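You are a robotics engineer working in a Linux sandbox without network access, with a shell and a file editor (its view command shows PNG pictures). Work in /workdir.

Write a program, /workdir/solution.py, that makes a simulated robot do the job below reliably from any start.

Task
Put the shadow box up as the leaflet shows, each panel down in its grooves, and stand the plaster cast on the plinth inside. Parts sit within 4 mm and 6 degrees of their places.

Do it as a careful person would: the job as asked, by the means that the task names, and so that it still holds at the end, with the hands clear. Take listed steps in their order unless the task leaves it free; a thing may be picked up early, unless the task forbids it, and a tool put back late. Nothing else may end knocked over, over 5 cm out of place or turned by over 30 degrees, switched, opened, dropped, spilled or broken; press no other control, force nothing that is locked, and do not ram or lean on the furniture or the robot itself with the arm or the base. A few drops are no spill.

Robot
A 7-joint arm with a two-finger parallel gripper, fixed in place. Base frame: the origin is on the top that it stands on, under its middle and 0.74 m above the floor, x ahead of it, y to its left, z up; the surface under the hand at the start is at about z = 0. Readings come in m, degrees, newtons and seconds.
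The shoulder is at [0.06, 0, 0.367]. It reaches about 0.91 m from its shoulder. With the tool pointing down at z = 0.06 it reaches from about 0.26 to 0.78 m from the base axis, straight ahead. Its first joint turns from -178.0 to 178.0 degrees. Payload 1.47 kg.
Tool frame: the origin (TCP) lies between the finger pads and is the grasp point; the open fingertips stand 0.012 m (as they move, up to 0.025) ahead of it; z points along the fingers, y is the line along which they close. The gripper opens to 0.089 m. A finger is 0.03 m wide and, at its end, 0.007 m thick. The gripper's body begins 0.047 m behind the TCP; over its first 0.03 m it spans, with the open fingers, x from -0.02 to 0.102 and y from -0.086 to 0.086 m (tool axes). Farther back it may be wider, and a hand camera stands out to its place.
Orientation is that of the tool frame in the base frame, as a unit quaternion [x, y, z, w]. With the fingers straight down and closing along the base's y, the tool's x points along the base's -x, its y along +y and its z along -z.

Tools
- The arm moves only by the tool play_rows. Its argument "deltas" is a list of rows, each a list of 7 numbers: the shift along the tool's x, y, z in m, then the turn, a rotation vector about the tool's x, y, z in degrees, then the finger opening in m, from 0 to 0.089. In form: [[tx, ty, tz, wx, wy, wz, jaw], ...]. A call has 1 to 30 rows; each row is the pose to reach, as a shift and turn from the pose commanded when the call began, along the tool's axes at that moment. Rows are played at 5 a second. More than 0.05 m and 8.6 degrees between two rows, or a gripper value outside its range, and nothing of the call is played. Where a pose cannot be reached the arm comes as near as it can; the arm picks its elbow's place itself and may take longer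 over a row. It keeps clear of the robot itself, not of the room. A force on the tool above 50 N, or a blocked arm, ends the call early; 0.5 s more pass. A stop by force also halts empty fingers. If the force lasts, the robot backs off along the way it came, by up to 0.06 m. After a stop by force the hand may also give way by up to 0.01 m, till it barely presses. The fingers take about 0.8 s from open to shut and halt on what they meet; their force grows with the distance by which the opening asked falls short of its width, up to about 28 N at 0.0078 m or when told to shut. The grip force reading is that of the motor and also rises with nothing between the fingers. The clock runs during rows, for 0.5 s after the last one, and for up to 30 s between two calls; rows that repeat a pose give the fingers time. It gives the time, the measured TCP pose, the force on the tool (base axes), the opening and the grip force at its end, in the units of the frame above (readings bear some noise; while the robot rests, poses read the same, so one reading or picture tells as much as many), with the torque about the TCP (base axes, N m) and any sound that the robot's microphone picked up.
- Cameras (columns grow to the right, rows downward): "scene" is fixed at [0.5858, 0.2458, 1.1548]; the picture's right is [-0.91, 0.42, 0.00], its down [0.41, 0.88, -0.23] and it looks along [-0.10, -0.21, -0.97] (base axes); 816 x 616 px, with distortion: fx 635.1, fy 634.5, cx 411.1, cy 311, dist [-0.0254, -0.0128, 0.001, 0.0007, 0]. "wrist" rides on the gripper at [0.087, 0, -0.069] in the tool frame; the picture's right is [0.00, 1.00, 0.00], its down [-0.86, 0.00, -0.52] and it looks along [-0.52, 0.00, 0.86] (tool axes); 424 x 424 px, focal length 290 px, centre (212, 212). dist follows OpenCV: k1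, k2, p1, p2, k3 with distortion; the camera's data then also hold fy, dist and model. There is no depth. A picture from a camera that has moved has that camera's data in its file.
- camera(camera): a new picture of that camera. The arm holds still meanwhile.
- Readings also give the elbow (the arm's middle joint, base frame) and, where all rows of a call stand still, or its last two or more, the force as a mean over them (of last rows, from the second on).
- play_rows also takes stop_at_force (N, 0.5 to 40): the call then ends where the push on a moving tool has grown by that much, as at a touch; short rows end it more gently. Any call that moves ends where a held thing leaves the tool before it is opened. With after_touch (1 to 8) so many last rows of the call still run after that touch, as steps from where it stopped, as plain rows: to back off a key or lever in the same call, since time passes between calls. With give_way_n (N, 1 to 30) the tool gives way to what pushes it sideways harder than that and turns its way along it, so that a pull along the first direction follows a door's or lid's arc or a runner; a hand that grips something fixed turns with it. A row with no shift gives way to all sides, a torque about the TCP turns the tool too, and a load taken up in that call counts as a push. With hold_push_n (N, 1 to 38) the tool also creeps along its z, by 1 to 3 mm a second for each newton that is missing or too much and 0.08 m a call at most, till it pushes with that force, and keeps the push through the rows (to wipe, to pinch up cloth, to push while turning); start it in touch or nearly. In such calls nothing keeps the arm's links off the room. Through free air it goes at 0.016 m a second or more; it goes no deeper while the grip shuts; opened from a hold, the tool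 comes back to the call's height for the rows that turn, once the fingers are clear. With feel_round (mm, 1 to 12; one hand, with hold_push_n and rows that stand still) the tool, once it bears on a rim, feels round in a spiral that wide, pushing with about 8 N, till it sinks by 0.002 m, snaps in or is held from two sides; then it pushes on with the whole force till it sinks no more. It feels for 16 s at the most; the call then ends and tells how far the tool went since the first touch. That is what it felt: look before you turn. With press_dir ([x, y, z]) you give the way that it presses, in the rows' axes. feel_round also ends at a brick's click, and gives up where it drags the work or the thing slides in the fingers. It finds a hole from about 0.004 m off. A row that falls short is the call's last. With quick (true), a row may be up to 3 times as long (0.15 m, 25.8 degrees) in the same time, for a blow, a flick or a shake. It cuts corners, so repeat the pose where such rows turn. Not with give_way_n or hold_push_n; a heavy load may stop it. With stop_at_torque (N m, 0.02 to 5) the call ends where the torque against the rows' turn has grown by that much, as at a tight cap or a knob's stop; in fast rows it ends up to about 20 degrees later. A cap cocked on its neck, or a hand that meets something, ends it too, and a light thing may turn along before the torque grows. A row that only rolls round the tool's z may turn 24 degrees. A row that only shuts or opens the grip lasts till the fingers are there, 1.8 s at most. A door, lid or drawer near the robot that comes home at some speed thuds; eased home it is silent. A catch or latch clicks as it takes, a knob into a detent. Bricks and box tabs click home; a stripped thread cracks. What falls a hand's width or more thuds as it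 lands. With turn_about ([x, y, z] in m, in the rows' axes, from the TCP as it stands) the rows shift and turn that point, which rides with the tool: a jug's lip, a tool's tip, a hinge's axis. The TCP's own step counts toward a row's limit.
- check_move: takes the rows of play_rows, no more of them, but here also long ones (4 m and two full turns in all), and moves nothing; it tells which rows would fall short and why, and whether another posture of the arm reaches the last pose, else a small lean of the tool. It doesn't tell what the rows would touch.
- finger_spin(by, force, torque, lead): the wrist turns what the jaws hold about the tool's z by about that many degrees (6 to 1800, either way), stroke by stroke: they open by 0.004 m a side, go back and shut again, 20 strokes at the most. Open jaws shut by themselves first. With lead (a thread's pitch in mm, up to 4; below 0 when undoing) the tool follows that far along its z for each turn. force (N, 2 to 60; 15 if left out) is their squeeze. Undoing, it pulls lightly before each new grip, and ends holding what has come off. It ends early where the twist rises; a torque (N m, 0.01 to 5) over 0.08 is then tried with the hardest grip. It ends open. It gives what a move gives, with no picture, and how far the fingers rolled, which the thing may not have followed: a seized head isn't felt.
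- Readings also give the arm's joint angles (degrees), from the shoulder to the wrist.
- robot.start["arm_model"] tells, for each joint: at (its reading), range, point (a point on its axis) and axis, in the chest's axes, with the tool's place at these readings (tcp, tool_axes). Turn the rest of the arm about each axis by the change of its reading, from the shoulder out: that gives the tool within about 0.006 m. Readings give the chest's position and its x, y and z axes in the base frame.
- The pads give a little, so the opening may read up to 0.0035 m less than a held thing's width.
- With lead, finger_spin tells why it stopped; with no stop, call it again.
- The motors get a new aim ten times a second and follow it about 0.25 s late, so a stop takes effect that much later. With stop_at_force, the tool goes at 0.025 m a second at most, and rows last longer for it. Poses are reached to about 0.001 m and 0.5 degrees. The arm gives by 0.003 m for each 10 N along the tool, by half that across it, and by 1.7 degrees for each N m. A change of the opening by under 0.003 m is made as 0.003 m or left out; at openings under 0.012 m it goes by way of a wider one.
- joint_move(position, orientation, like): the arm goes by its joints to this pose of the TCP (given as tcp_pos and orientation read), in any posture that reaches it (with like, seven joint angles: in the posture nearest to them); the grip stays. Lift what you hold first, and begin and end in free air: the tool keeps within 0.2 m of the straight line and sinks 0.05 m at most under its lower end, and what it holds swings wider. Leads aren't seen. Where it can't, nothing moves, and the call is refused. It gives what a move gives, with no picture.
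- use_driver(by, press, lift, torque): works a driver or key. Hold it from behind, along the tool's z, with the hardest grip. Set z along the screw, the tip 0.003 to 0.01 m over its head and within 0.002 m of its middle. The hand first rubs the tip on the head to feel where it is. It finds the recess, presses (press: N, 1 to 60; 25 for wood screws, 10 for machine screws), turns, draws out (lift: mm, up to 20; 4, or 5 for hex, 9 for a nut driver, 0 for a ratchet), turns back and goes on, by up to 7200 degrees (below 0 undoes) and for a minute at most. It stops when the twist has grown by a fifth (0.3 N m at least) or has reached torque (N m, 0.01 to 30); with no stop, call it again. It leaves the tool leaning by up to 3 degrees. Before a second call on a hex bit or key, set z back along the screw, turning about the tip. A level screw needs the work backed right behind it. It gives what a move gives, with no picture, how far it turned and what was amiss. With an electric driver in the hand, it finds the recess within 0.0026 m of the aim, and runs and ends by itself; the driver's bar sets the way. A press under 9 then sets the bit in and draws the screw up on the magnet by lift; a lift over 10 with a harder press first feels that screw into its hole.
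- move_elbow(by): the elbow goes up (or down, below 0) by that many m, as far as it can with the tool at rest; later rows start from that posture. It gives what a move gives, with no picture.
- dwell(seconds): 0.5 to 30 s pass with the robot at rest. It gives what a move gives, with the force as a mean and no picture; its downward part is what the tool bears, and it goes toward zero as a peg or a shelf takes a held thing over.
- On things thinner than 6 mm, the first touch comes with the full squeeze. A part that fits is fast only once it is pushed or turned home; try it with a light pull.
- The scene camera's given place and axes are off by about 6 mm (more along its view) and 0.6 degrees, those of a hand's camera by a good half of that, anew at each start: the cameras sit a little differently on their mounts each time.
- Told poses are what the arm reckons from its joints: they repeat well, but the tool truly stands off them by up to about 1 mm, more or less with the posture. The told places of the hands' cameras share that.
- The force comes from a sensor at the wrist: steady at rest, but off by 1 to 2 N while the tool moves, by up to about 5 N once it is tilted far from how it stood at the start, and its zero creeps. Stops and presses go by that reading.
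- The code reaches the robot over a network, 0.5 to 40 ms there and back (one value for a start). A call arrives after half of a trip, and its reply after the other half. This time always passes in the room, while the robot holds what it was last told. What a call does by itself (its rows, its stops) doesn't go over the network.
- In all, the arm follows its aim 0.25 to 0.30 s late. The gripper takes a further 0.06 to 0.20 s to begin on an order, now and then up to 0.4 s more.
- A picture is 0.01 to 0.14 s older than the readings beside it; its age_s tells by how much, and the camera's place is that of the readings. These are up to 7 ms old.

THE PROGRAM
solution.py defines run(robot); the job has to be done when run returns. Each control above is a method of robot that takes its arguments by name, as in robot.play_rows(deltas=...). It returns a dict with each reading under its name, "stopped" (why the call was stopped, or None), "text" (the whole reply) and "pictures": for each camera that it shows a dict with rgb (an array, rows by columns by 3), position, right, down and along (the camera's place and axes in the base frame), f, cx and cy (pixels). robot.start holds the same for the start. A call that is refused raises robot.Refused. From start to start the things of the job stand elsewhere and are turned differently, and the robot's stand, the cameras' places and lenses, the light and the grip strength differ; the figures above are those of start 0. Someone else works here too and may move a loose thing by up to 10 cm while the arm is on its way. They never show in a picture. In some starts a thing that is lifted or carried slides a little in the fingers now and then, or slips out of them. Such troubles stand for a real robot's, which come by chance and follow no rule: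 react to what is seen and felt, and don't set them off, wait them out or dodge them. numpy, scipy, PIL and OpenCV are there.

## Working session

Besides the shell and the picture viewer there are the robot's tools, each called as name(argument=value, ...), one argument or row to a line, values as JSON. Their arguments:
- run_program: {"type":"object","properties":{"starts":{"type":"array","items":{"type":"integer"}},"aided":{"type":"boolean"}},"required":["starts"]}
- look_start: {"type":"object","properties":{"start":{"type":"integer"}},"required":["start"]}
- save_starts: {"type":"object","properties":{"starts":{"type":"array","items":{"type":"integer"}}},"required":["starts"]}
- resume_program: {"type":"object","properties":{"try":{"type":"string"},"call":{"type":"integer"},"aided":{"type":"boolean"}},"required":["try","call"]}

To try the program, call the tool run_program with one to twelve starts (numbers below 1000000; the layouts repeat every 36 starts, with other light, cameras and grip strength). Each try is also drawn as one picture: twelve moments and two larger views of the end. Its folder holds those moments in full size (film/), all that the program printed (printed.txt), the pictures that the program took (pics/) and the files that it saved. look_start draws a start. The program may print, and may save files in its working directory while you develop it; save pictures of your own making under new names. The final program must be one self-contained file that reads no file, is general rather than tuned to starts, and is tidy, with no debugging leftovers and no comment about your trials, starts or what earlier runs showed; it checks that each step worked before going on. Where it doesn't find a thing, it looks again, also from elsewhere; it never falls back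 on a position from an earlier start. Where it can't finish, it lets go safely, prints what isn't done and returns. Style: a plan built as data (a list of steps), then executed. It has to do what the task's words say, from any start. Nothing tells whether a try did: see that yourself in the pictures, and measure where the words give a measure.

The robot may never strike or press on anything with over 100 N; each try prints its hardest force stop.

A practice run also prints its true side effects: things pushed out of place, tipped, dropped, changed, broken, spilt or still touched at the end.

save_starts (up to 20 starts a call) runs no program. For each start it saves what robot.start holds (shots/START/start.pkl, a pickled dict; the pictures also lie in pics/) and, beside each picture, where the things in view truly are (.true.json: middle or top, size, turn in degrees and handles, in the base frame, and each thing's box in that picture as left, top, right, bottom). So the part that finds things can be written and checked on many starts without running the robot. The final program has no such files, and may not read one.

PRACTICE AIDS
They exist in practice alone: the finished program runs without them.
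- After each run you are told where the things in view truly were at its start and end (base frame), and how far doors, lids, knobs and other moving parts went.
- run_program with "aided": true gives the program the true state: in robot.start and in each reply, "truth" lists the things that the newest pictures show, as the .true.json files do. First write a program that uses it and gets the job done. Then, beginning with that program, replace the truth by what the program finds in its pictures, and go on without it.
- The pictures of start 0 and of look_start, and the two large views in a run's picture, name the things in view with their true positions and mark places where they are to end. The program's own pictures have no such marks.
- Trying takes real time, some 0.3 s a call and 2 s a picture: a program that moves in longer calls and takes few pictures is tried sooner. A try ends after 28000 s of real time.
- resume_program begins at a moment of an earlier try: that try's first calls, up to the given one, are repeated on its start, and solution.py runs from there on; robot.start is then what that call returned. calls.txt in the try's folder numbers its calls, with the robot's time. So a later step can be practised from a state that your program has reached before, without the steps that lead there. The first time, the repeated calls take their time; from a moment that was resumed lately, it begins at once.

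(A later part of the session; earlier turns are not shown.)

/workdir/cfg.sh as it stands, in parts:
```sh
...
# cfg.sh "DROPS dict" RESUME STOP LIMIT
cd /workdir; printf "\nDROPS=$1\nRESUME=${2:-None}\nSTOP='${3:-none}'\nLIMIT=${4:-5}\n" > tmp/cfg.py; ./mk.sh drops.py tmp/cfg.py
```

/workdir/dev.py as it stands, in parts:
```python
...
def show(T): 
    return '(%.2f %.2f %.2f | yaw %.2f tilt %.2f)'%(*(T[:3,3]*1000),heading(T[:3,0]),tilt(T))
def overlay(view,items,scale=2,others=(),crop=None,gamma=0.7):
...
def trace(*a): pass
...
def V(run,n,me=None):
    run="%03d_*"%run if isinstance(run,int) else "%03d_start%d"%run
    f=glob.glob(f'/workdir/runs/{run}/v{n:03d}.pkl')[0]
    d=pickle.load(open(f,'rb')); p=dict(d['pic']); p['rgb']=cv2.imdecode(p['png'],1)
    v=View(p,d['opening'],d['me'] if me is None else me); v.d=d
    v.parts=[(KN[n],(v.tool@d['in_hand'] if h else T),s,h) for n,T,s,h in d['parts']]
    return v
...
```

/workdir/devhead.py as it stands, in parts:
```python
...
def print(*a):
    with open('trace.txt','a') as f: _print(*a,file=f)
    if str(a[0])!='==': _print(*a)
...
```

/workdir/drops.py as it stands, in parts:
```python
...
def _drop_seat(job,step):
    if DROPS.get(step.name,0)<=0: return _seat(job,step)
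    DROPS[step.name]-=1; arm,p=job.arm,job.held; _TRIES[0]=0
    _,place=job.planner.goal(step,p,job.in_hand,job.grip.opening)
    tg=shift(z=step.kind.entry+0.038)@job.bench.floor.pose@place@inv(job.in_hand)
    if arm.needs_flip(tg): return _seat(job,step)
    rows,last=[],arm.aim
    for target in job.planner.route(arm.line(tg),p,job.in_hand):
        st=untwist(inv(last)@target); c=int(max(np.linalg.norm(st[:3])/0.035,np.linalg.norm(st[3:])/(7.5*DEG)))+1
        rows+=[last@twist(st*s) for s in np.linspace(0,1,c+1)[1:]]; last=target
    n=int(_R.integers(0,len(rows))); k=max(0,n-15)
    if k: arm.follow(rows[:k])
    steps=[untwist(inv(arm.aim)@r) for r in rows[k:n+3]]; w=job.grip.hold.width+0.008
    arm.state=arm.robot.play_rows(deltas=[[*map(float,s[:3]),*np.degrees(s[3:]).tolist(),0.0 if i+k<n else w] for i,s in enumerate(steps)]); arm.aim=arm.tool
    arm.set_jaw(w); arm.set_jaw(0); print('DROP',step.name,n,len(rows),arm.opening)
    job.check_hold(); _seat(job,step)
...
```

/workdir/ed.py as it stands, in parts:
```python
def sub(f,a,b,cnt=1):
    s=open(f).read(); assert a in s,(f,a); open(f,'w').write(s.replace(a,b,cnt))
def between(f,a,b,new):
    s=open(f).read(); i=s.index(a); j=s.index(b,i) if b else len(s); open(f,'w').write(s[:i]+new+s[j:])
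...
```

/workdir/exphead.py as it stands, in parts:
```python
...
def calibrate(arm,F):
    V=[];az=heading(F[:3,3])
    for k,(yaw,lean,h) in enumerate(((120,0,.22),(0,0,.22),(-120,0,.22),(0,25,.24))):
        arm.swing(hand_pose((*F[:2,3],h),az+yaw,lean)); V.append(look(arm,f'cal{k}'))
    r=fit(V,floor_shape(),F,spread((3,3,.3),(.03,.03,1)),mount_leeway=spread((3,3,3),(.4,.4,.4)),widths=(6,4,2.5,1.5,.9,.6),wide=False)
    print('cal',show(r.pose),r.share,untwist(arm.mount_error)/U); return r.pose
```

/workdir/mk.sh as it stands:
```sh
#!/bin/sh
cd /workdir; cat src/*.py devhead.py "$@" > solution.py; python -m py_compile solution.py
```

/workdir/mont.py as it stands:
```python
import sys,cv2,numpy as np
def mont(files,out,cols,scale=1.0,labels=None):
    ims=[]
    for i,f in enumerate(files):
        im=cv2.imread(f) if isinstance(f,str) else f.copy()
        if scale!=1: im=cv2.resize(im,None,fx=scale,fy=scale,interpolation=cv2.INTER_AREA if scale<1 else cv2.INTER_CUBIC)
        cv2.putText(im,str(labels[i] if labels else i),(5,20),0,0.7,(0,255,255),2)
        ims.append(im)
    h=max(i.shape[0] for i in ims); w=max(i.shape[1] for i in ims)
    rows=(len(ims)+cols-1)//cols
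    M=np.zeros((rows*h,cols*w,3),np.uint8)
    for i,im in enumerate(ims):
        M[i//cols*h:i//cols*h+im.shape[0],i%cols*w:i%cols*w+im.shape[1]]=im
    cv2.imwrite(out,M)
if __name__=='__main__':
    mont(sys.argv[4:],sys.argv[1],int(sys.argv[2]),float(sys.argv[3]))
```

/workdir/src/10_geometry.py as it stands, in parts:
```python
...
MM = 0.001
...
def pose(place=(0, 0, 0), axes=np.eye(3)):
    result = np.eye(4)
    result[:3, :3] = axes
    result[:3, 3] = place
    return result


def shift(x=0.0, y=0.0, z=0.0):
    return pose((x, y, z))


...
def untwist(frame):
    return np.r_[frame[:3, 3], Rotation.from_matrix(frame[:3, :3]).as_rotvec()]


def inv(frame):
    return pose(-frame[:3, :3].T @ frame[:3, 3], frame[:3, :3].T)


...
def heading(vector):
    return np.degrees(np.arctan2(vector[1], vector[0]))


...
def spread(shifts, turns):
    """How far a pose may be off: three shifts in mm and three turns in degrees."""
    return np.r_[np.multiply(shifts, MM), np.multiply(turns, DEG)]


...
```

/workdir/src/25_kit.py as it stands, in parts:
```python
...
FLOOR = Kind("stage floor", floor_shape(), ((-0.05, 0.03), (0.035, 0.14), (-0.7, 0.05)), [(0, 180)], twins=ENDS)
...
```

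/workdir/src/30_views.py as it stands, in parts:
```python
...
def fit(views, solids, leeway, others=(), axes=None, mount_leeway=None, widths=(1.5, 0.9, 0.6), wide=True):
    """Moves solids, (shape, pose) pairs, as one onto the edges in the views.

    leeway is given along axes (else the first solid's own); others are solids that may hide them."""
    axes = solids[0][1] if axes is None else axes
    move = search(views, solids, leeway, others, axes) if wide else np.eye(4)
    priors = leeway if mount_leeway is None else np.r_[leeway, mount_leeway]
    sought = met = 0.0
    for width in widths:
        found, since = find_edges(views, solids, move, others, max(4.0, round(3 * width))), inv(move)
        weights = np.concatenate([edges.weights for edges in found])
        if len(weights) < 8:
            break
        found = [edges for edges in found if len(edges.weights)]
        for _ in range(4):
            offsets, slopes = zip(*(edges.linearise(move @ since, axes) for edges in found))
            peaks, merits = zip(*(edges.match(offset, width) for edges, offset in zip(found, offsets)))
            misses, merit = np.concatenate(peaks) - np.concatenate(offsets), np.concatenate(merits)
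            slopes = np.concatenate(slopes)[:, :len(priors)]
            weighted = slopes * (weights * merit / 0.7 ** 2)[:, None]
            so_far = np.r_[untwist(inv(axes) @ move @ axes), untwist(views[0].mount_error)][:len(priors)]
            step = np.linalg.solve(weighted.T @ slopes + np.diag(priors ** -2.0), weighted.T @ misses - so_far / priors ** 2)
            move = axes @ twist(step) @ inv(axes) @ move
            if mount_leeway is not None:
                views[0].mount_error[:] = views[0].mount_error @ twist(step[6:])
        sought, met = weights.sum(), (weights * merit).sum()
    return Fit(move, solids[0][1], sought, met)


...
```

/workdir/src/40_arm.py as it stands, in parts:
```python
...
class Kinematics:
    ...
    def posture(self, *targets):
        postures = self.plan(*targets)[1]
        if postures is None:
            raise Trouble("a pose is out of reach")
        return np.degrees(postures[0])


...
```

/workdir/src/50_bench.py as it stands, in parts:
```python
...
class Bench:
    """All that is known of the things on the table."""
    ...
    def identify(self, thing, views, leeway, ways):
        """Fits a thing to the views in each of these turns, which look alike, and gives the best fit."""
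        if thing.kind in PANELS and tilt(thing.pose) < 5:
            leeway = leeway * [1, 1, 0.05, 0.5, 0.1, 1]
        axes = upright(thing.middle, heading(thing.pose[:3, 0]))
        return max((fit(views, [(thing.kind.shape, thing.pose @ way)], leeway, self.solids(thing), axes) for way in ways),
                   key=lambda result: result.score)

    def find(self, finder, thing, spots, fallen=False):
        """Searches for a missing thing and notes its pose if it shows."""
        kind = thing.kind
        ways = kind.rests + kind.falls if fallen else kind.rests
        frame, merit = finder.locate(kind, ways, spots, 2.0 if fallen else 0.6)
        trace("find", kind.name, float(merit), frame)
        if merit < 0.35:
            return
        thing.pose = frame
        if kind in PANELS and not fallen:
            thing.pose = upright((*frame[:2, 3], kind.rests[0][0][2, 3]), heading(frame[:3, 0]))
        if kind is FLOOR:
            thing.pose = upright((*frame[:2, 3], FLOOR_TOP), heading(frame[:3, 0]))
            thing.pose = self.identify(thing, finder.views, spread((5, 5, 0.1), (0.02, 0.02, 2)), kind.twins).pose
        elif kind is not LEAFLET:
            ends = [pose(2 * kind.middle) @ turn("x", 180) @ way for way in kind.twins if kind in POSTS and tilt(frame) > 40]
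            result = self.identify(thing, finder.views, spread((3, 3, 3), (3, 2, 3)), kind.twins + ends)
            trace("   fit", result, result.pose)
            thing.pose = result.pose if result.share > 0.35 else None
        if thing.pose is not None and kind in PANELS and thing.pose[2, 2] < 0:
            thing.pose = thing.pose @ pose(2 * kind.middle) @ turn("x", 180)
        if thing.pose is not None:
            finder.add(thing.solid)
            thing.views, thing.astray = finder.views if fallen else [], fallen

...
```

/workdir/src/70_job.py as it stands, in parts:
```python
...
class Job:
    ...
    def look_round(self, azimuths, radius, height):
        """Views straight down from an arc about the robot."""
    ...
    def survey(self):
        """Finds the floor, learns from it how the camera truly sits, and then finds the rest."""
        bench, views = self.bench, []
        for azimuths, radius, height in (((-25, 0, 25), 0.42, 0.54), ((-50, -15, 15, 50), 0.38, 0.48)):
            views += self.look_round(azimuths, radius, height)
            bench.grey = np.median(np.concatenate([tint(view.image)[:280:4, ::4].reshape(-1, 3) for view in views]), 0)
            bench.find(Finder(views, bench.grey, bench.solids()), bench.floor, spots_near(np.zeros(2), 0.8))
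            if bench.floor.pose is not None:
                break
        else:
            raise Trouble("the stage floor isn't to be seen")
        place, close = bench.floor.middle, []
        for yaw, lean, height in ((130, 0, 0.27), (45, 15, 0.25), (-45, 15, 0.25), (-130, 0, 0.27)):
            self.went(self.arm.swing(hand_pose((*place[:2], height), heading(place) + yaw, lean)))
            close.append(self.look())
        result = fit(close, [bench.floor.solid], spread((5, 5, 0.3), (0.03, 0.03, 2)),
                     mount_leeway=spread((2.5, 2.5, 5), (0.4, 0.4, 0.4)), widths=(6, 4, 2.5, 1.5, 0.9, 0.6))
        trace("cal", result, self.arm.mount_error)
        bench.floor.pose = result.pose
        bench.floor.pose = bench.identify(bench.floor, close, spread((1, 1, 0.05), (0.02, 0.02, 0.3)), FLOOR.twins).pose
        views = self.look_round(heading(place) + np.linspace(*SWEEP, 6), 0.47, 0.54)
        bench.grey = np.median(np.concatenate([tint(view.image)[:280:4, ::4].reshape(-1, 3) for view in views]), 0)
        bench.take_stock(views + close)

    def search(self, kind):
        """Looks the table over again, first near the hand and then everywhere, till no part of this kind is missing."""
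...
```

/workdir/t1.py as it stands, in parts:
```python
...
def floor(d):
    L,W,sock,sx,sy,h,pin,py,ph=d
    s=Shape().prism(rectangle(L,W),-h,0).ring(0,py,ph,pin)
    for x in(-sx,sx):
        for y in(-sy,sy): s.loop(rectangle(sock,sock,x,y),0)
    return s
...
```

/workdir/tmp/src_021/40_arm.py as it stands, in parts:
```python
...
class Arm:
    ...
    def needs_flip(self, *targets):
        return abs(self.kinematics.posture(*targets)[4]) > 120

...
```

```bash
cd /workdir; grep -H " cal:" runs/*/trace.txt | cut -c6-120; cat dev.py; cat t3.py; ls runs/030_start43 | head -50
```

```text
016_start42/trace.txt:  t22 v6 cal: share 0.73 sup 1294 [ 3.21 0.15 -1.47 -0.06 -0.03 0.09]
016_start46/trace.txt:  t21 v6 cal: share 0.65 sup 1269 [-1.64 1.44 -7.01 0.28 -0.37 0.15]
016_start72/trace.txt:  t20 v6 cal: share 0.78 sup 1332 [ 1.11 -4.87 -3.34 0.49 -0.18 0.13]
017_start46/trace.txt:  t20 v6 cal: share 0.66 sup 1263 [-1.64 0.35 -6.65 0.14 -0.36 0.05]
017_start53/trace.txt:  t20 v6 cal: share 0.79 sup 1341 [-0.69 -1.14 3.37 -0.29 -0.09 0.37]
017_start72/trace.txt:  t20 v6 cal: share 0.79 sup 1325 [ 0.94 -4.64 -3.68 0.51 -0.16 0.13]
017_start96/trace.txt:  t22 v6 cal: share 0.75 sup 1307 [-1.2 2.87 5.63 -0.32 -0.19 -0.2 ]
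018_start53/trace.txt:  t22 v6 cal: share 0.81 sup 1334 [-0.43 -0.41 3.91 -0.15 -0.1 0.41]
018_start73/trace.txt:  t22 v6 cal: share 0.72 sup 1240 [-0.17 0.79 -2.8 -0.3 0.34 0.05]
018_start74/trace.txt:  t22 v6 cal: share 0.71 sup 1221 [ 1.86 1.32 -2.38 -0.12 -0.2 0.22]
018_start75/trace.txt:  t21 v6 cal: share 0.79 sup 1273 [-0.5 -2.92 3.56 -0.15 -0.21 -0.28]
018_start76/trace.txt:  t22 v6 cal: share 0.76 sup 1244 [-1.52 -1.56 -2.05 -0.13 0.18 0.04]
018_start77/trace.txt:  t21 v6 cal: share 0.72 sup 1208 [-0.39 2.04 -4.3 -0.26 -0.03 -0.15]
018_start79/trace.txt:  t22 v6 cal: share 0.74 sup 1208 [-0.68 -0.59 -8.24 0.31 0.04 0.12]
018_start80/trace.txt:  t22 v6 cal: share 0.73 sup 1229 [-3.25 -0.54 -3.86 -0.19 -0.15 0.41]
018_start81/trace.txt:  t21 v6 cal: share 0.77 sup 1318 [ 0.68 0.33 1.3 0.83 -0.11 0.15]
018_start96/trace.txt:  t21 v6 cal: share 0.43 sup 1319 [ 1.06 -1.24 5.64 -0.31 -1.05 4.06]
019_start53/trace.txt:  t21 v6 cal: share 0.81 sup 1338 [-1.24 -1.19 4.34 -0.23 0.11 -0.03]
019_start60/trace.txt:  t20 v6 cal: share 0.75 sup 1310 [ 4.98 1.46 1.15 0.33 0.17 -0.05]
019_start76/trace.txt:  t21 v6 cal: share 0.77 sup 1252 [-1.06 -1.61 -2.06 -0.12 0.1 0.08]
019_start77/trace.txt:  t20 v6 cal: share 0.73 sup 1208 [-0.41 1.6 -4.12 -0.31 -0.1 0.13]
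019_start81/trace.txt:  t20 v6 cal: share 0.76 sup 1315 [ 0.67 0.54 1.19 0.85 -0.05 -0.06]
022_start53/trace.txt:  t20 v6 cal: share 0.81 sup 1336 [-0.47 -1.07 3.86 -0.26 -0.05 -0.05]
022_start60/trace.txt:  t20 v6 cal: share 0.74 sup 1311 [5.36 1.55 1.25 0.37 0.11 0.07]
022_start81/trace.txt:  t21 v6 cal: share 0.77 sup 1332 [-0.07 -0.14 1.2 0.76 0.02 0.15]
025_start60/trace.txt:  t21 v6 cal: share 0.75 sup 1310 [4.98 1.44 1.07 0.32 0.15 0.06]
025_start81/trace.txt:  t21 v6 cal: share 0.77 sup 1321 [-0. 0.31 1.71 0.84 0.06 -0.06]
028_start38/trace.txt:  t20 v6 cal: share 0.74 sup 1248 [-0.39 2.05 0.78 -0.13 -0.12 0.19]
028_start43/trace.txt:  t20 v6 cal: share 0.67 sup 1199 [ 2.24 6.45 -4.27 -0.2 -0.24 -0.15]
028_start47/trace.txt:  t20 v6 cal: share 0.72 sup 1190 [ 0.65 -1.41 -6.95 -0.1 0.4 -0.36]
029_start43/trace.txt:  t21 v6 cal: share 0.65 sup 1193 [ 2.91 5.88 -4.28 -0.29 -0.33 -0.24]
029_start47/trace.txt:  t22 v6 cal: share 0.73 sup 1194 [ 0.03 -1.8 -7.16 -0.17 0.52 -0.5 ]
029_start49/trace.txt:  t22 v6 cal: share 0.79 sup 1262 [-0.35 -3.14 -4.56 0.04 -0.24 -0.22]
030_start43/trace.txt:  t21 v6 cal: share 0.48 sup 1165 [ 3.92 1.9 -6.41 -0.42 -1.59 4.69]
030_start47/trace.txt:  t21 v6 cal: share 0.73 sup 1193 [ 0.17 -1.49 -7.17 -0.13 0.52 -0.55]
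030_start49/trace.txt:  t28 v6 cal: share 0.81 sup 1263 [-1.36 -2.83 -4.54 0.07 -0.06 -0.48]
import glob,pickle,sys,os
exec(''.join(open(f).read() for f in sorted(glob.glob('/workdir/src/*.py'))))
from mont import mont
np.set_printoptions(precision=2,suppress=True,linewidth=160)
def load(f,me,o=0.089):
    return View(pickle.load(open(f,'rb'))['pictures']['wrist'],o,me)
def show(T): 
    return '(%.2f %.2f %.2f | yaw %.2f tilt %.2f)'%(*(T[:3,3]*1000),heading(T[:3,0]),tilt(T))
def overlay(view,items,scale=2,others=(),crop=None,gamma=0.7):
    im=(255*(np.clip(view.image,0,255)[...,::-1]/255.)**gamma).astype(np.uint8)
    im=cv2.resize(im,None,fx=scale,fy=scale,interpolation=cv2.INTER_CUBIC)
    for sh,T in items:
        e=Edges(view,sh,T,[o for o in others if o[1] is not T],4.0)
        if not len(e.points): continue
        pk,m=e.match(np.zeros(len(e.points)),0.6)
        for p,mm in zip(e.pixels,m):
            cv2.circle(im,tuple(np.rint(((p+0.5)*scale-0.5)*8).astype(int)),6,(0,255,0) if mm>0.4 else (0,0,255),-1,cv2.LINE_AA,3)
    if crop is not None:
        x0,y0,x1,y1=[int(c*scale) for c in crop]; im=im[y0:y1,x0:x1]
    return im
def edge_report(views,shape,T,others=(),width=1.5):
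    """mean miss per edge, in mm, along the outward directions of the shape frame"""
    out={}
    for v in views:
        e=Edges(v,shape,T,others,5.0)
        if not len(e.points): continue
        off,J=e.linearise(np.eye(4),T); pk,m=e.match(off,width)
        for i in range(len(m)):
            if m[i]>0.3: out.setdefault(e.ids[i],[]).append((J[i,:3],pk[i]-off[i],e.local[i]))
    return out
def fit_dims(make,x0,views,T,leeway,others=(),widths=(2.5,1.5,1,0.7,0.6),sig=3.0):
    """make(x)->shape ; Gauss-Newton on dims (mm) and pose"""
    x=np.array(x0,float)
    for w in widths:
      for it in range(3):
        rows=[];ys=[];ws=[]
        sh=make(x); alts=[make(x+0.002*np.eye(len(x))[k]) for k in range(len(x))]
        for v in views:
            e=Edges(v,sh,T,others,max(4,round(3*w)))
            if not len(e.points): continue
            eye=apply(inv(T),v.camera[:3,3]); P=sh.edges(eye)[0]
            off,J=e.linearise(np.eye(4),T); pk,m=e.match(off,w)
            cols=[]
            for a in alts:
                Q=a.edges(eye)[0]; idx=cKDTree(Q).query(apply(inv(T),e.points))[1]; d=(Q[idx]-apply(inv(T),e.points))/0.002
                d[np.linalg.norm(d,axis=1)>0.003]=0
                cols.append((J[:,:3]*d).sum(1))
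            rows.append(np.c_[J[:,:6],np.array(cols).T]); ys.append(pk-off); ws.append(m*e.weights/0.5)
        A=np.concatenate(rows);y=np.concatenate(ys);W=np.concatenate(ws)
        H=A.T@(A*W[:,None])+np.diag(np.r_[leeway,np.full(len(x),sig)]**-2.)
        s=np.linalg.solve(H,A.T@(W*y)); T=T@twist(s); x=x+s[6:]
    return x,T,np.sqrt(np.diag(np.linalg.inv(H)))[6:]
U=spread((1,1,1),(1,1,1))
def loadv(f,me=None):
    d=pickle.load(open(f,'rb')); return View(d['pictures']['wrist'],d['opening'],d['me'] if me is None else me)
def trace(*a): pass
KN={k.name:k for k in (FLOOR,CORNER_POST,END_POST,PLINTH,CAST,BACK_PANEL,RED_PANEL,WHITE_PANEL,RAIL,ROOF,STAND,RACK,HOLDER,LEAFLET)}
def V(run,n,me=None):
    run="%03d_*"%run if isinstance(run,int) else "%03d_start%d"%run
    f=glob.glob(f'/workdir/runs/{run}/v{n:03d}.pkl')[0]
    d=pickle.load(open(f,'rb')); p=dict(d['pic']); p['rgb']=cv2.imdecode(p['png'],1)
    v=View(p,d['opening'],d['me'] if me is None else me); v.d=d
    v.parts=[(KN[n],(v.tool@d['in_hand'] if h else T),s,h) for n,T,s,h in d['parts']]
    return v
def dataset(run,s):
    me=pickle.load(open(f'/workdir/runs/{run:03d}_start{s}/me.pkl','rb'))
    return [V((run,s),n,me) for n in range(10)]
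def true_parts(s):
    from tr import truth
    T=truth(s%36); out=[]
    back=[np.array(t['centre']) for t in T if t['name']=='back panel'][0]
    for t in T:
        c=np.array(t['centre'])
        k={'stage floor':FLOOR,'corner post':CORNER_POST,'end post':END_POST,'back panel':BACK_PANEL,'tie rail':RAIL,'roof shade':ROOF,'turning plinth':PLINTH,'plaster cast':CAST}.get(t['name'])
        if t['name']=='side panel': k=RED_PANEL if np.linalg.norm(c-back)<0.13 else WHITE_PANEL
        if k is None: continue
        top=k.skin[:,2].max()+(0.009 if k is FLOOR else 0)
        out.append((k,upright(c,t['yaw'])@shift(z=t['size'][2]/2-top),t['tilt']))
    return out
SETS=[37,39,40,41,44,48,50,53,56,59,62,69]

def LOG(run):
    f=open(glob.glob('/workdir/runs/%03d_start%d/log.pkl'%run)[0],'rb'); out=[]
    while True:
        try: out.append(pickle.load(f))
        except EOFError: return out
def joint_dims(make,x0,groups,leeway,widths=(2.5,1.5,1.0,0.7,0.7),sig=1.0):
    """groups: [(views,T,others)], shared dims"""
    x=np.array(x0,float); Ts=[g[1] for g in groups]; n=len(x); G=len(groups)
    for w in widths:
      for it in range(2):
        H=np.diag(np.r_[np.tile(leeway,G),np.broadcast_to(sig,n)]**-2.); b=np.zeros(len(H)); b[6*G:]=-(x-x0)/np.broadcast_to(sig,n)**2
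        sh=make(x); alts=[make(x+0.002*np.eye(n)[k]) for k in range(n)]; sh_=[]
        for g,(views,_,others) in enumerate(groups):
          T=Ts[g]; a_=b_=0
          for v in views:
            e=Edges(v,sh,T,others,max(4,round(3*w)))
            if not len(e.points): continue
            eye=apply(inv(T),v.camera[:3,3]); L=apply(inv(T),e.points)
            off,J=e.linearise(np.eye(4),T); pk,m=e.match(off,w); a_+=(m*e.weights).sum(); b_+=e.weights.sum()
            A=np.zeros((len(off),len(H))); A[:,6*g:6*g+6]=J[:,:6]
            for k,a in enumerate(alts):
                Q=a.edges(eye)[0]; d=(Q[cKDTree(Q).query(L)[1]]-L)/0.002; d[np.linalg.norm(d,axis=1)>0.003]=0
                A[:,6*G+k]=(J[:,:3]*d).sum(1)
            W=m*e.weights/0.5; H+=A.T@(A*W[:,None]); b+=A.T@(W*(pk-off))
          sh_.append(a_/max(b_,1e-9))
        s=np.linalg.solve(H,b); x=x+s[6*G:]; Ts=[T@twist(s[6*g:6*g+6]) for g,T in enumerate(Ts)]
    return x,Ts,np.array(sh_)
def vnums(run,step,tag):
    t=open('/workdir/runs/%03d_start%d/trace.txt'%run).read().split('== '+step)[1].split('\n== ')[0]
    return sorted({int(l.split()[1][1:]) for l in t.split('\n') if ' '+tag+':' in l})
class _R: pass
def job_at(run,n):
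    from tr import start
    r=_R(); r.start=start(0); v=V(run,n); j=Job(r); b=j.bench; b.parts=[]; b.fixtures=[]; b.grey=v.d['grey']; b.boards=v.d.get('boards',[]); j.arm.mount_error[:]=v.mount_error
    for k,T,s,h in v.parts:
        if k is FLOOR: b.floor.pose=T
        elif k is LEAFLET: b.leaflet.pose=T
        elif k in KIT: b.parts.append(Thing(k,T))
        else: b.fixtures.append(Thing(k,T))
    for p in b.parts: b.judge(p)
    for k in set(KIT):
        b.parts+=[Thing(k) for _ in range(KIT.count(k)-sum(p.kind is k for p in b.parts))]
    return j,v
def lastv(run): return len(glob.glob('/workdir/runs/%03d_start%d/v*.pkl'%run))-1
from dev import *
import time
def err(kind,T,P):
    c=apply(T,kind.middle); best=None
    for k,Q,t in P:
        if k is kind:
            d=np.linalg.norm((c-apply(Q,k.middle))[:2])
            if best is None or d<best[0]: best=(d,Q,t)
    if best is None: return 'at %s'%(c*1000).round()
    d,Q,t=best; m=90 if kind in POSTS else 180
    dy=(heading(T[:3,0])-heading(Q[:3,0])+m/2)%m-m/2
    return '%s d%.1f dz%.1f yaw%.1f tilt %.0f/%.0f'%('BAD' if d>0.008 else '   ',d*1000,(c-apply(Q,kind.middle))[2]*1000,0 if kind in(CAST,PLINTH) else dy,tilt(T),t)
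if __name__=='__main__':
  for s in map(int,sys.argv[1:]):
    vs=dataset(13,s); P=true_parts(s)
    grey=np.median(np.concatenate([tint(v.image)[:280:4,::4].reshape(-1,3) for v in vs[:6]]),0)
    t0=time.time(); F=Finder(vs,grey,[(STAND,np.eye(4))]); print('set',s,'%.1f'%(time.time()-t0))
    spots=spots_near(np.zeros(2),0.92); spots=spots[spots[:,0]>-0.25]
    for kind in (FLOOR,RED_PANEL,BACK_PANEL,WHITE_PANEL,END_POST,END_POST,CORNER_POST,CORNER_POST,ROOF,RAIL,RAIL,PLINTH,CAST):
        t0=time.time(); T,m=F.locate(kind,kind.rests,spots)
        if kind is CAST: T,m=max((T,m),F.locate(kind,kind.falls,spots),key=lambda a:a[1])
        if kind is ROOF:
            c=np.array([f[:3,3] for sh,f in F.solids[-4:]]); d=np.linalg.svd(c[:,:2]-c[:,:2].mean(0))[2][0]
            F.add((RACK.shape,upright((*c[:,:2].mean(0),0.021),heading(d))))
        print('  %-12s %.2f %.1fs'%(kind.name,m,time.time()-t0),None if T is None else err(kind,T,P))
        if T is not None: F.add((kind.shape,T))
calls.txt
film
film.png
log.pkl
pics
printed.txt
s01.pkl
s01_review.png
s02.pkl
s02_review.png
s03.pkl
s03_review.png
solution.py
trace.txt
v000.pkl
v001.pkl
v002.pkl
v003.pkl
v004.pkl
v005.pkl
v006.pkl
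v007.pkl
v008.pkl
v009.pkl
v010.pkl
v011.pkl
v012.pkl
v013.pkl
v014.pkl
v015.pkl
v016.pkl
v017.pkl
v018.pkl
v019.pkl
v020.pkl
v021.pkl
v022.pkl
v023.pkl
v024.pkl
v025.pkl
v026.pkl
```

```bash
cd /workdir; export OMP_NUM_THREADS=1 OPENBLAS_NUM_THREADS=1; cat > t9.py <<'EOF'
from dev import *
import time
def cal(run):
    me=np.eye(4); vs=[V(run,n,me) for n in range(7)]
    F=[T for k,T,s,h in vs[3].parts if k is FLOOR][0]
    Fend=[T for k,T,s,h in V(run,8).parts if k is FLOOR][0]
    return me,vs,F,Fend
if __name__=='__main__':
  for run in ((30,43),(29,43),(18,96),(17,96)):
    me,vs,F,Fend=cal(run); print(run,show(F),show(Fend))
    close=vs[3:7]
    mv=search(close,[(FLOOR.shape,F)],spread((5,5,.3),(.03,.03,2)),(),F); print(' search',untwist(inv(F)@mv@F)/U)
    T=mv@F
    for w in (6,4,2.5,1.5,.9,.6):
        r=fit(close,[(FLOOR.shape,T)],spread((5,5,.3),(.03,.03,2)),mount_leeway=spread((2.5,2.5,5),(.4,.4,.4)),widths=(w,),wide=False); T=r.pose
        print('  ',w,'%.2f'%r.share,show(T),untwist(me)/U)
    if run==(30,43):
        me[:]=np.eye(4); cv2.imwrite('tmp/m.png',mont([overlay(v,[(FLOOR.shape,F)]) for v in close],2) if False else np.vstack([np.hstack([overlay(v,[(FLOOR.shape,F)],1.5) for v in close[i:i+2]]) for i in (0,2)]))
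EOF
python t9.py
```

```text
(30, 43) (428.17 -229.45 17.97 | yaw -67.34 tilt 0.00) (424.38 -224.12 18.70 | yaw -72.02 tilt 0.03)
 search [-5.    3.94  0.05 -0.03 -0.    0.2 ]
   6 0.69 (428.27 -223.90 18.16 | yaw -69.45 tilt 0.11) [ 7.81 -2.37 -2.17 -0.78 -1.62  2.16]
   4 0.70 (426.12 -222.28 20.24 | yaw -73.57 tilt 0.10) [ 7.8   4.62 -5.77  0.01 -2.54  6.21]
   2.5 0.69 (425.31 -222.70 21.08 | yaw -73.52 tilt 0.08) [ 6.82  4.52 -8.08 -0.07 -2.34  6.08]
   1.5 0.65 (425.07 -222.97 21.62 | yaw -73.25 tilt 0.06) [ 6.13  4.06 -8.87 -0.18 -2.17  5.81]
   0.9 0.57 (424.82 -223.41 22.21 | yaw -72.79 tilt 0.05) [ 4.85  3.79 -9.54 -0.27 -1.87  5.38]
   0.6 0.50 (424.26 -224.20 22.43 | yaw -71.78 tilt 0.05) [ 3.78  3.55 -9.53 -0.39 -1.51  4.42]
(29, 43) (428.25 -229.58 17.99 | yaw 112.71 tilt 0.00) (422.03 -228.74 18.23 | yaw -67.03 tilt 0.01)
 search [ 5.64  3.72 -0.19 -0.02  0.02 -0.24]
   6 0.74 (424.07 -225.67 21.16 | yaw 109.79 tilt 0.05) [-0.21  6.31 -6.23 -0.06 -0.5   2.81]
   4 0.80 (422.17 -228.26 20.94 | yaw 112.80 tilt 0.06) [ 4.29  9.9  -4.99  0.17 -0.57 -0.1 ]
   2.5 0.78 (422.03 -228.65 20.33 | yaw 113.08 tilt 0.05) [ 3.37  7.39 -5.6  -0.18 -0.38 -0.33]
   1.5 0.76 (422.00 -228.71 19.85 | yaw 113.07 tilt 0.05) [ 3.26  6.67 -5.48 -0.26 -0.37 -0.33]
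   0.9 0.71 (421.99 -228.69 19.54 | yaw 113.00 tilt 0.04) [ 3.12  6.53 -5.32 -0.27 -0.36 -0.27]
   0.6 0.65 (421.98 -228.69 19.35 | yaw 112.97 tilt 0.05) [ 3.    6.47 -5.23 -0.27 -0.34 -0.25]
(18, 96) (282.70 -133.76 17.98 | yaw 157.83 tilt 0.00) (279.83 -135.91 17.87 | yaw 153.59 tilt 0.02)
 search [ 0.86  7.7   0.11 -0.03 -0.   -0.02]
   6 0.73 (280.44 -135.52 21.90 | yaw 153.12 tilt 0.14) [-4.33 -1.58  0.94 -0.41 -0.4   4.76]
   4 0.70 (280.29 -135.43 23.58 | yaw 152.67 tilt 0.20) [-2.7  -2.17 -0.33 -0.58 -0.69  5.  ]
   2.5 0.65 (280.16 -135.40 25.20 | yaw 152.95 tilt 0.25) [-2.02 -2.32 -1.84 -0.73 -0.74  4.71]
   1.5 0.58 (280.05 -134.93 27.33 | yaw 153.18 tilt 0.29) [-1.51  1.28 -3.52 -0.37 -0.77  4.5 ]
   0.9 0.50 (279.93 -134.64 28.58 | yaw 153.47 tilt 0.33) [-1.94  1.93 -4.51 -0.4  -0.65  4.23]
   0.6 0.45 (279.62 -134.27 29.25 | yaw 154.29 tilt 0.35) [-1.77  1.11 -4.95 -0.67 -0.56  3.48]
(17, 96) (282.16 -134.05 17.99 | yaw 157.73 tilt 0.00) (278.60 -132.56 19.06 | yaw 157.93 tilt 0.02)
 search [ 0.11  3.68  0.18 -0.02 -0.01  0.15]
   6 0.77 (280.36 -132.74 26.12 | yaw 153.27 tilt 0.08) [ 5.02 12.18 -0.87  1.09 -1.75  4.13]
   4 0.76 (279.60 -132.73 31.62 | yaw 153.82 tilt 0.10) [ 4.52  9.47 -6.26  0.31 -1.54  3.65]
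   2.5 0.73 (279.12 -132.74 34.75 | yaw 154.24 tilt 0.12) [ 3.9   9.22 -9.1   0.07 -1.37  3.27]
   1.5 0.69 (278.75 -132.72 35.72 | yaw 154.82 tilt 0.14) [  3.89   8.53 -10.04  -0.14  -1.29   2.72]
   0.9 0.64 (278.52 -132.70 35.63 | yaw 155.26 tilt 0.16) [  3.4    7.51 -10.02  -0.33  -1.16   2.32]
   0.6 0.58 (278.40 -132.63 35.26 | yaw 155.43 tilt 0.16) [ 3.01  6.48 -9.66 -0.49 -1.08  2.17]
```

```bash
cd /workdir; export OMP_NUM_THREADS=1 OPENBLAS_NUM_THREADS=1; cat ed.py; python - <<'EOF'
from ed import *
sub(W,"weighted = slopes * (weights * merit / 0.7 ** 2)[:, None]","weighted = slopes * (weights * merit / max(0.7, 0.3 * width ** 2) ** 2)[:, None]")
EOF
cat > t10.py <<'EOF'
from t9 import *
import re
runs=sorted([(int(m[1]),int(m[0])) for m in (re.findall(r'(\d+)_start(\d+)',f)[0] for f in glob.glob('runs/*/v008.pkl')) if int(m[0])>=17])
for s,r_ in runs:
    me,vs,F,Fend=cal((r_,s)); out=[]
    for views in (vs[3:7],vs):
        me[:]=np.eye(4); t0=time.time()
        r=fit(views,[(FLOOR.shape,F)],spread((5,5,.3),(.03,.03,2)),mount_leeway=spread((2.5,2.5,5),(.4,.4,.4)),widths=(6,4,2.5,1.5,.9,.6))
        out.append('%.2f %s yaw %.2f %.1fs'%(r.share,untwist(me)/U,heading(r.pose[:3,0])%180,time.time()-t0))
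    print(s,r_,*out,sep=' | ')
EOF
python t10.py
```

```text
def sub(f,a,b,cnt=1):
    s=open(f).read(); assert a in s,(f,a); open(f,'w').write(s.replace(a,b,cnt))
def between(f,a,b,new):
    s=open(f).read(); i=s.index(a); j=s.index(b,i) if b else len(s); open(f,'w').write(s[:i]+new+s[j:])
G,S,K,W,F,A,B,J=['src/'+n+'.py' for n in ('10_geometry','20_shapes','25_kit','30_views','35_finder','40_arm','50_bench','70_job')]; P='src/60_planner.py'
38 | 28 | 0.74 [-0.39  2.05  0.78 -0.13 -0.12  0.19] yaw 132.73 0.4s | 0.76 [-0.03  2.47  0.94 -0.06 -0.21  0.33] yaw 132.57 0.6s
43 | 28 | 0.67 [ 2.24  6.45 -4.27 -0.2  -0.24 -0.15] yaw 112.96 0.4s | 0.66 [ 2.08  6.9  -4.15 -0.13 -0.21 -0.17] yaw 112.99 0.6s
43 | 29 | 0.65 [ 2.91  5.88 -4.28 -0.29 -0.33 -0.24] yaw 112.97 0.4s | 0.64 [ 2.59  6.4  -4.13 -0.2  -0.29 -0.18] yaw 112.93 0.6s
43 | 30 | 0.41 [ 3.15  3.24 -4.62 -0.28 -0.03 -0.32] yaw 113.12 0.4s | 0.66 [ 2.42  6.87 -3.98 -0.12 -0.26 -0.18] yaw 112.98 0.4s
46 | 17 | 0.66 [-1.64  0.36 -6.65  0.14 -0.36  0.05] yaw 27.63 0.3s | 0.66 [-1.92  0.26 -6.7   0.12 -0.31  0.03] yaw 27.66 0.4s
47 | 28 | 0.72 [ 0.65 -1.41 -6.95 -0.1   0.4  -0.36] yaw 57.20 0.4s | 0.71 [ 1.04 -1.7  -7.08 -0.15  0.32 -0.29] yaw 57.10 0.7s
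47 | 29 | 0.73 [ 0.03 -1.8  -7.16 -0.17  0.52 -0.5 ] yaw 57.36 0.4s | 0.72 [ 0.92 -1.69 -7.28 -0.16  0.34 -0.3 ] yaw 57.12 0.7s
47 | 30 | 0.73 [ 0.18 -1.49 -7.17 -0.13  0.52 -0.55] yaw 57.40 0.4s | 0.72 [ 1.19 -1.63 -7.34 -0.16  0.31 -0.34] yaw 57.14 0.7s
49 | 29 | 0.79 [-0.35 -3.14 -4.56  0.04 -0.24 -0.22] yaw 86.80 0.4s | 0.78 [-1.72 -2.14 -4.29  0.21 -0.02 -0.22] yaw 86.87 0.7s
49 | 30 | 0.81 [-1.36 -2.83 -4.54  0.07 -0.06 -0.48] yaw 87.09 0.4s | 0.79 [-1.79 -2.   -4.34  0.21 -0.03 -0.26] yaw 86.89 0.7s
53 | 17 | 0.79 [-0.69 -1.14  3.37 -0.29 -0.09  0.37] yaw 39.45 0.4s | 0.78 [-0.19 -0.3   3.66 -0.14 -0.16  0.31] yaw 39.48 0.7s
53 | 18 | 0.81 [-0.43 -0.41  3.91 -0.15 -0.1   0.41] yaw 39.39 0.4s | 0.80 [-0.1  -0.29  3.98 -0.13 -0.13  0.32] yaw 39.46 0.6s
53 | 19 | 0.81 [-1.24 -1.19  4.34 -0.23  0.11 -0.03] yaw 39.92 0.3s | 0.80 [ 0.36 -0.75  4.3  -0.16 -0.19  0.2 ] yaw 39.60 0.5s
53 | 22 | 0.81 [-0.47 -1.07  3.86 -0.26 -0.05 -0.05] yaw 39.85 0.3s | 0.79 [ 0.11 -1.17  3.75 -0.28 -0.16  0.06] yaw 39.71 0.7s
60 | 19 | 0.75 [ 4.98  1.46  1.15  0.33  0.17 -0.05] yaw 158.22 0.4s | 0.74 [5.06 0.44 0.87 0.15 0.13 0.08] yaw 158.09 0.7s
60 | 22 | 0.74 [5.37 1.56 1.24 0.37 0.11 0.07] yaw 158.07 0.4s | 0.73 [5.11 0.25 0.89 0.14 0.13 0.17] yaw 157.99 0.5s
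60 | 25 | 0.75 [4.98 1.44 1.07 0.32 0.15 0.06] yaw 158.10 0.3s | 0.74 [4.82 0.63 0.84 0.18 0.17 0.12] yaw 158.05 0.5s
72 | 17 | 0.79 [ 0.94 -4.64 -3.68  0.51 -0.16  0.13] yaw 59.32 0.3s | 0.78 [ 1.27 -4.64 -3.78  0.5  -0.23  0.2 ] yaw 59.23 0.5s
73 | 18 | 0.72 [-0.18  0.79 -2.79 -0.3   0.34  0.05] yaw 112.05 0.3s | 0.72 [-0.71 -0.13 -3.08 -0.46  0.46 -0.1 ] yaw 112.23 0.5s
74 | 18 | 0.71 [ 1.86  1.32 -2.39 -0.12 -0.2   0.22] yaw 132.27 0.3s | 0.71 [ 0.26  1.08 -2.48 -0.16  0.08  0.13] yaw 132.45 0.5s
75 | 18 | 0.79 [-0.5  -2.92  3.56 -0.15 -0.21 -0.28] yaw 94.64 0.3s | 0.76 [-0.59 -3.7   3.39 -0.29 -0.25  0.01] yaw 94.34 0.4s
76 | 18 | 0.76 [-1.52 -1.56 -2.05 -0.13  0.18  0.04] yaw 12.20 0.4s | 0.76 [-0.71 -1.79 -2.16 -0.17  0.04  0.13] yaw 12.07 0.6s
76 | 19 | 0.77 [-1.06 -1.6  -2.06 -0.12  0.1   0.08] yaw 12.13 0.4s | 0.77 [-0.68 -1.99 -2.17 -0.19  0.03  0.12] yaw 12.07 0.6s
77 | 18 | 0.72 [-0.39  2.04 -4.3  -0.26 -0.03 -0.15] yaw 8.67 0.4s | 0.72 [-0.96  1.75 -4.46 -0.31  0.03  0.02] yaw 8.53 0.6s
77 | 19 | 0.73 [-0.41  1.6  -4.12 -0.31 -0.1   0.13] yaw 8.43 0.3s | 0.73 [-1.23  1.25 -4.21 -0.37  0.03  0.11] yaw 8.48 0.4s
79 | 18 | 0.74 [-0.67 -0.59 -8.24  0.31  0.04  0.12] yaw 113.10 0.4s | 0.74 [ 0.8  -0.56 -8.18  0.32 -0.2   0.18] yaw 112.98 0.6s
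80 | 18 | 0.73 [-3.25 -0.55 -3.86 -0.19 -0.15  0.41] yaw 83.30 0.4s | 0.69 [-4.01 -2.64 -4.54 -0.55  0.02  0.18] yaw 83.59 0.6s
81 | 18 | 0.77 [ 0.68  0.34  1.3   0.83 -0.11  0.15] yaw 18.11 0.4s | 0.76 [-0.6  -0.08  1.24  0.76  0.12  0.04] yaw 18.29 0.6s
81 | 19 | 0.76 [ 0.67  0.54  1.19  0.85 -0.05 -0.06] yaw 18.32 0.4s | 0.76 [-0.24  0.02  1.06  0.77  0.09 -0.01] yaw 18.32 0.6s
81 | 22 | 0.77 [-0.07 -0.15  1.19  0.76  0.02  0.15] yaw 18.14 0.4s | 0.77 [-0.46 -0.06  1.25  0.77  0.1   0.07] yaw 18.25 0.6s
81 | 25 | 0.77 [-0.    0.32  1.71  0.84  0.06 -0.06] yaw 18.37 0.4s | 0.76 [ 0.12 -0.54  1.41  0.69  0.04 -0.07] yaw 18.38 0.6s
96 | 17 | 0.75 [-1.2   2.87  5.63 -0.32 -0.19 -0.2 ] yaw 157.93 0.4s | 0.75 [-2.2   2.52  5.56 -0.38  0.01 -0.34] yaw 158.12 0.6s
96 | 18 | 0.48 [-2.68 -3.41  4.67 -0.16 -0.11  0.28] yaw 157.49 0.4s | 0.74 [-3.22  2.46  5.54 -0.38  0.15 -0.26] yaw 158.06 0.6s
```

```bash
cd /workdir; export OMP_NUM_THREADS=1 OPENBLAS_NUM_THREADS=1; python - <<'EOF'
from ed import *
between(J,"        result = fit(close, [bench.floor.solid], spread((5, 5, 0.3)","        views = self.look_round(heading(place) + np","        bench.calibrate(views + close)\n")
sub(B,"    def find(self, finder, thing","""    def calibrate(self, views):
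        \"\"\"Fits the floor and the camera's seat on the hand together, beginning from several seats.\"\"\"
        mount_error, outcomes = views[0].mount_error, []
        for x, y in itertools.product((-4 * MM, 0, 4 * MM), repeat=2):
            mount_error[:] = shift(x, y)
            result = fit(views, [self.floor.solid], spread((5, 5, 0.3), (0.03, 0.03, 2)),
                         mount_leeway=spread((2.5, 2.5, 5), (0.4, 0.4, 0.4)), widths=(6, 4, 2.5, 1.5, 0.9, 0.6))
            outcomes.append((result, mount_error.copy()))
        result, mount_error[:] = max(outcomes, key=lambda outcome: outcome[0].score)
        trace("cal", result, mount_error, [round(outcome[0].share, 2) for outcome in outcomes])
        self.floor.pose = result.pose
        self.floor.pose = self.identify(self.floor, views, spread((1, 1, 0.05), (0.02, 0.02, 0.3)), FLOOR.twins).pose

    def find(self, finder, thing""")
sub('drops.py',"arm.needs_flip(tg)","abs(arm.kinematics.posture(tg)[4])>120")
EOF
cat > t10.py <<'EOF'
from t9 import *
import re
import dev
def tr_(tag,r,me,l): print('%.2f'%r.share,untwist(me)/U,np.array(l),end=' ')
dev.trace=tr_
runs=sorted([(int(m[1]),int(m[0])) for m in (re.findall(r'(\d+)_start(\d+)',f)[0] for f in glob.glob('runs/*/v008.pkl')) if int(m[0])>=17])
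for s,r_ in runs[::2]+[(43,30),(96,18)]:
    me,vs,F,Fend=cal((r_,s)); b=Bench(); b.floor.pose=F; t0=time.time(); print(s,r_,end=' ')
    b.calibrate(vs); print('%.1f %.1f %.1fs'%(heading(b.floor.pose[:3,0]),heading(Fend[:3,0]),time.time()-t0))
EOF
python t10.py; cat runs/030_start49/trace.txt | cut -c1-200 | sed -n '/== back left/,$p' | head -40
```

```text
38 28 0.76 [-0.03  2.47  0.94 -0.06 -0.21  0.33] [0.76 0.76 0.76 0.76 0.76 0.76 0.76 0.76 0.76] 132.6 132.7 6.2s
43 29 0.64 [ 2.62  6.41 -4.13 -0.2  -0.29 -0.19] [0.38 0.64 0.64 0.38 0.64 0.64 0.41 0.41 0.64] -67.1 -67.0 6.2s
46 17 0.66 [-1.92  0.26 -6.7   0.12 -0.31  0.03] [0.66 0.66 0.66 0.66 0.66 0.66 0.66 0.66 0.66] 27.7 27.6 6.4s
47 29 0.72 [ 0.92 -1.69 -7.28 -0.16  0.34 -0.3 ] [0.72 0.72 0.72 0.72 0.72 0.72 0.72 0.72 0.72] -122.9 -122.6 6.9s
49 29 0.78 [-1.72 -2.13 -4.29  0.21 -0.02 -0.22] [0.78 0.78 0.78 0.78 0.78 0.78 0.78 0.78 0.78] 86.9 86.8 4.4s
53 17 0.78 [-0.19 -0.3   3.66 -0.14 -0.16  0.31] [0.78 0.78 0.78 0.78 0.78 0.78 0.78 0.78 0.78] 39.5 39.5 4.7s
53 19 0.80 [ 0.36 -0.76  4.3  -0.16 -0.19  0.2 ] [0.8 0.8 0.8 0.8 0.8 0.8 0.8 0.8 0.8] 39.6 39.9 4.4s
60 19 0.74 [5.06 0.44 0.87 0.15 0.13 0.08] [0.74 0.74 0.74 0.74 0.74 0.74 0.74 0.74 0.74] 158.1 158.2 4.9s
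60 25 0.74 [4.82 0.63 0.84 0.18 0.17 0.12] [0.74 0.74 0.74 0.74 0.74 0.74 0.74 0.74 0.74] 158.0 158.1 5.0s
73 18 0.72 [-0.71 -0.13 -3.08 -0.46  0.46 -0.1 ] [0.72 0.72 0.72 0.72 0.72 0.72 0.72 0.72 0.72] 112.2 112.1 5.0s
75 18 0.76 [-0.59 -3.7   3.39 -0.29 -0.25  0.01] [0.76 0.76 0.76 0.76 0.76 0.76 0.76 0.76 0.76] 94.3 94.6 5.2s
76 19 0.77 [-0.68 -1.99 -2.17 -0.19  0.03  0.12] [0.77 0.77 0.77 0.77 0.77 0.77 0.77 0.77 0.77] 12.1 12.1 4.6s
77 19 0.73 [-1.23  1.25 -4.21 -0.37  0.03  0.11] [0.73 0.73 0.73 0.73 0.73 0.73 0.44 0.73 0.73] -171.5 -171.6 4.0s
80 18 0.69 [-4.01 -2.64 -4.54 -0.55  0.02  0.18] [0.69 0.69 0.69 0.69 0.69 0.69 0.69 0.69 0.69] 83.6 83.3 4.9s
81 19 0.76 [-0.24  0.02  1.06  0.77  0.09 -0.01] [0.76 0.76 0.76 0.76 0.76 0.76 0.76 0.76 0.76] 18.3 18.3 6.3s
81 25 0.76 [ 0.12 -0.54  1.41  0.69  0.04 -0.07] [0.76 0.76 0.76 0.76 0.76 0.76 0.76 0.76 0.76] 18.4 18.4 5.4s
96 18 0.74 [-3.22  2.46  5.54 -0.38  0.15 -0.26] [0.46 0.74 0.74 0.46 0.74 0.74 0.74 0.74 0.74] 158.1 153.6 5.0s
43 30 0.66 [ 2.42  6.87 -3.98 -0.12 -0.26 -0.18] [0.39 0.44 0.66 0.39 0.66 0.66 0.42 0.42 0.66] -67.0 -72.0 4.1s
96 18 0.74 [-3.22  2.46  5.54 -0.38  0.15 -0.26] [0.46 0.74 0.74 0.46 0.74 0.74 0.74 0.74 0.74] 158.1 153.6 4.4s
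== back left post
  t43 v12 choose: 0.0011 [ 0. 0. -20. 127.28 -127.28 -0. ] 0.0400 True
  t43 v12 REFUSED: [ 693.28 -226.75 270. -169.83 -59.54 -0.15]
  t85 v13 still: share 0.78 sup 110 [-1.72 2.62 0.12 -0.05 -0.23 1.09]
  t85 v13 pick: share 0.79 sup 110 [-1.72 1.95 1.28 -0.02 -0.25 1.12]
  t87 v14 still: share 0.77 sup 169 [-0.43 0.18 0.43 -0.22 -0.13 0.16]
  t87 v14 pick: share 0.77 sup 279 [-0.41 -0.85 1.44 0.27 -0.13 0.5 ]
  t93 v14 grip: 0.0240 [-0.2, -0.3, 0.1]
  t100 v15 TRUTH: corner post [-0.66 -0.13  0.26] 0
  t100 v15 held: share 0.77 sup 195 [-0.3 0.54 0.19 0.07 -0.19 0.27]
  t100 v15 slid: share 0.77 sup 195 [-0.42 0.64 0.28 0.08 -0.17 -0.16] 72 73
  t100 v15 built: share 0.74 sup 140 [-0.5 0.7 0.01 0. 0. -0.01]
  t104 v15 down: [-0.05 -0.07 20.08] [-0.1, -0.3, -0.6] False
  t106 v15 down: [ 0.26  0.1  11.28] [-0.4, 0.0, -0.6] True
  t108 v16 TRUTH: corner post [-0.22 -0.7   3.32] 0
  t108 v16 held: share 0.62 sup 208 [-0.58 -0.06 -0.01 -0. 0.44 0.3 ]
  t108 v16 slid: share 0.75 sup 195 [-0.47 0.24 3.41 0.06 0.16 -0.96] 68 46
  t108 v16 built: share 0.77 sup 140 [-0.32 0.76 0.01 0. -0. 0.03]
  t112 v16 down: [ 0.14 -0.29 20.53] [-0.1, -0.3, -0.5] False
  t114 v16 down: [ 0.14 -0.09  6.53] [-0.1, 0.1, -0.7] False
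  t115 v16 down: [ 1.12  0.28 -0.37] [0.9, -0.2, 0.4] True
  t118 v17 pick: share 0.82 sup 129 [-0.19 0.05 0.05 0.02 -0.06 -0.5 ]
== back right post
  t118 v17 choose: 1.1969 [ 0. 0. -20. 115.23 -115.23 22.4 ] 0.0400 True
  t126 v18 still: share 0.70 sup 63 [-2.33 0.99 0.04 0.05 -0.12 0.55]
  t126 v18 pick: share 0.73 sup 66 [-2.33 0.78 1.17 0.4 -0.45 0.58]
  t128 v19 still: share 0.70 sup 99 [ 0.35 -0.46 -0.36 0.12 -0.09 -0.87]
  t128 v19 pick: share 0.69 sup 158 [ 0.26 0.3 -2.5 -0.11 -0.15 -0.7 ]
  t134 v19 grip: 0.0240 [-0.3, -0.2, -0.3]
```

```bash
cd /workdir; ./mk.sh
```

```text
(no output)
```

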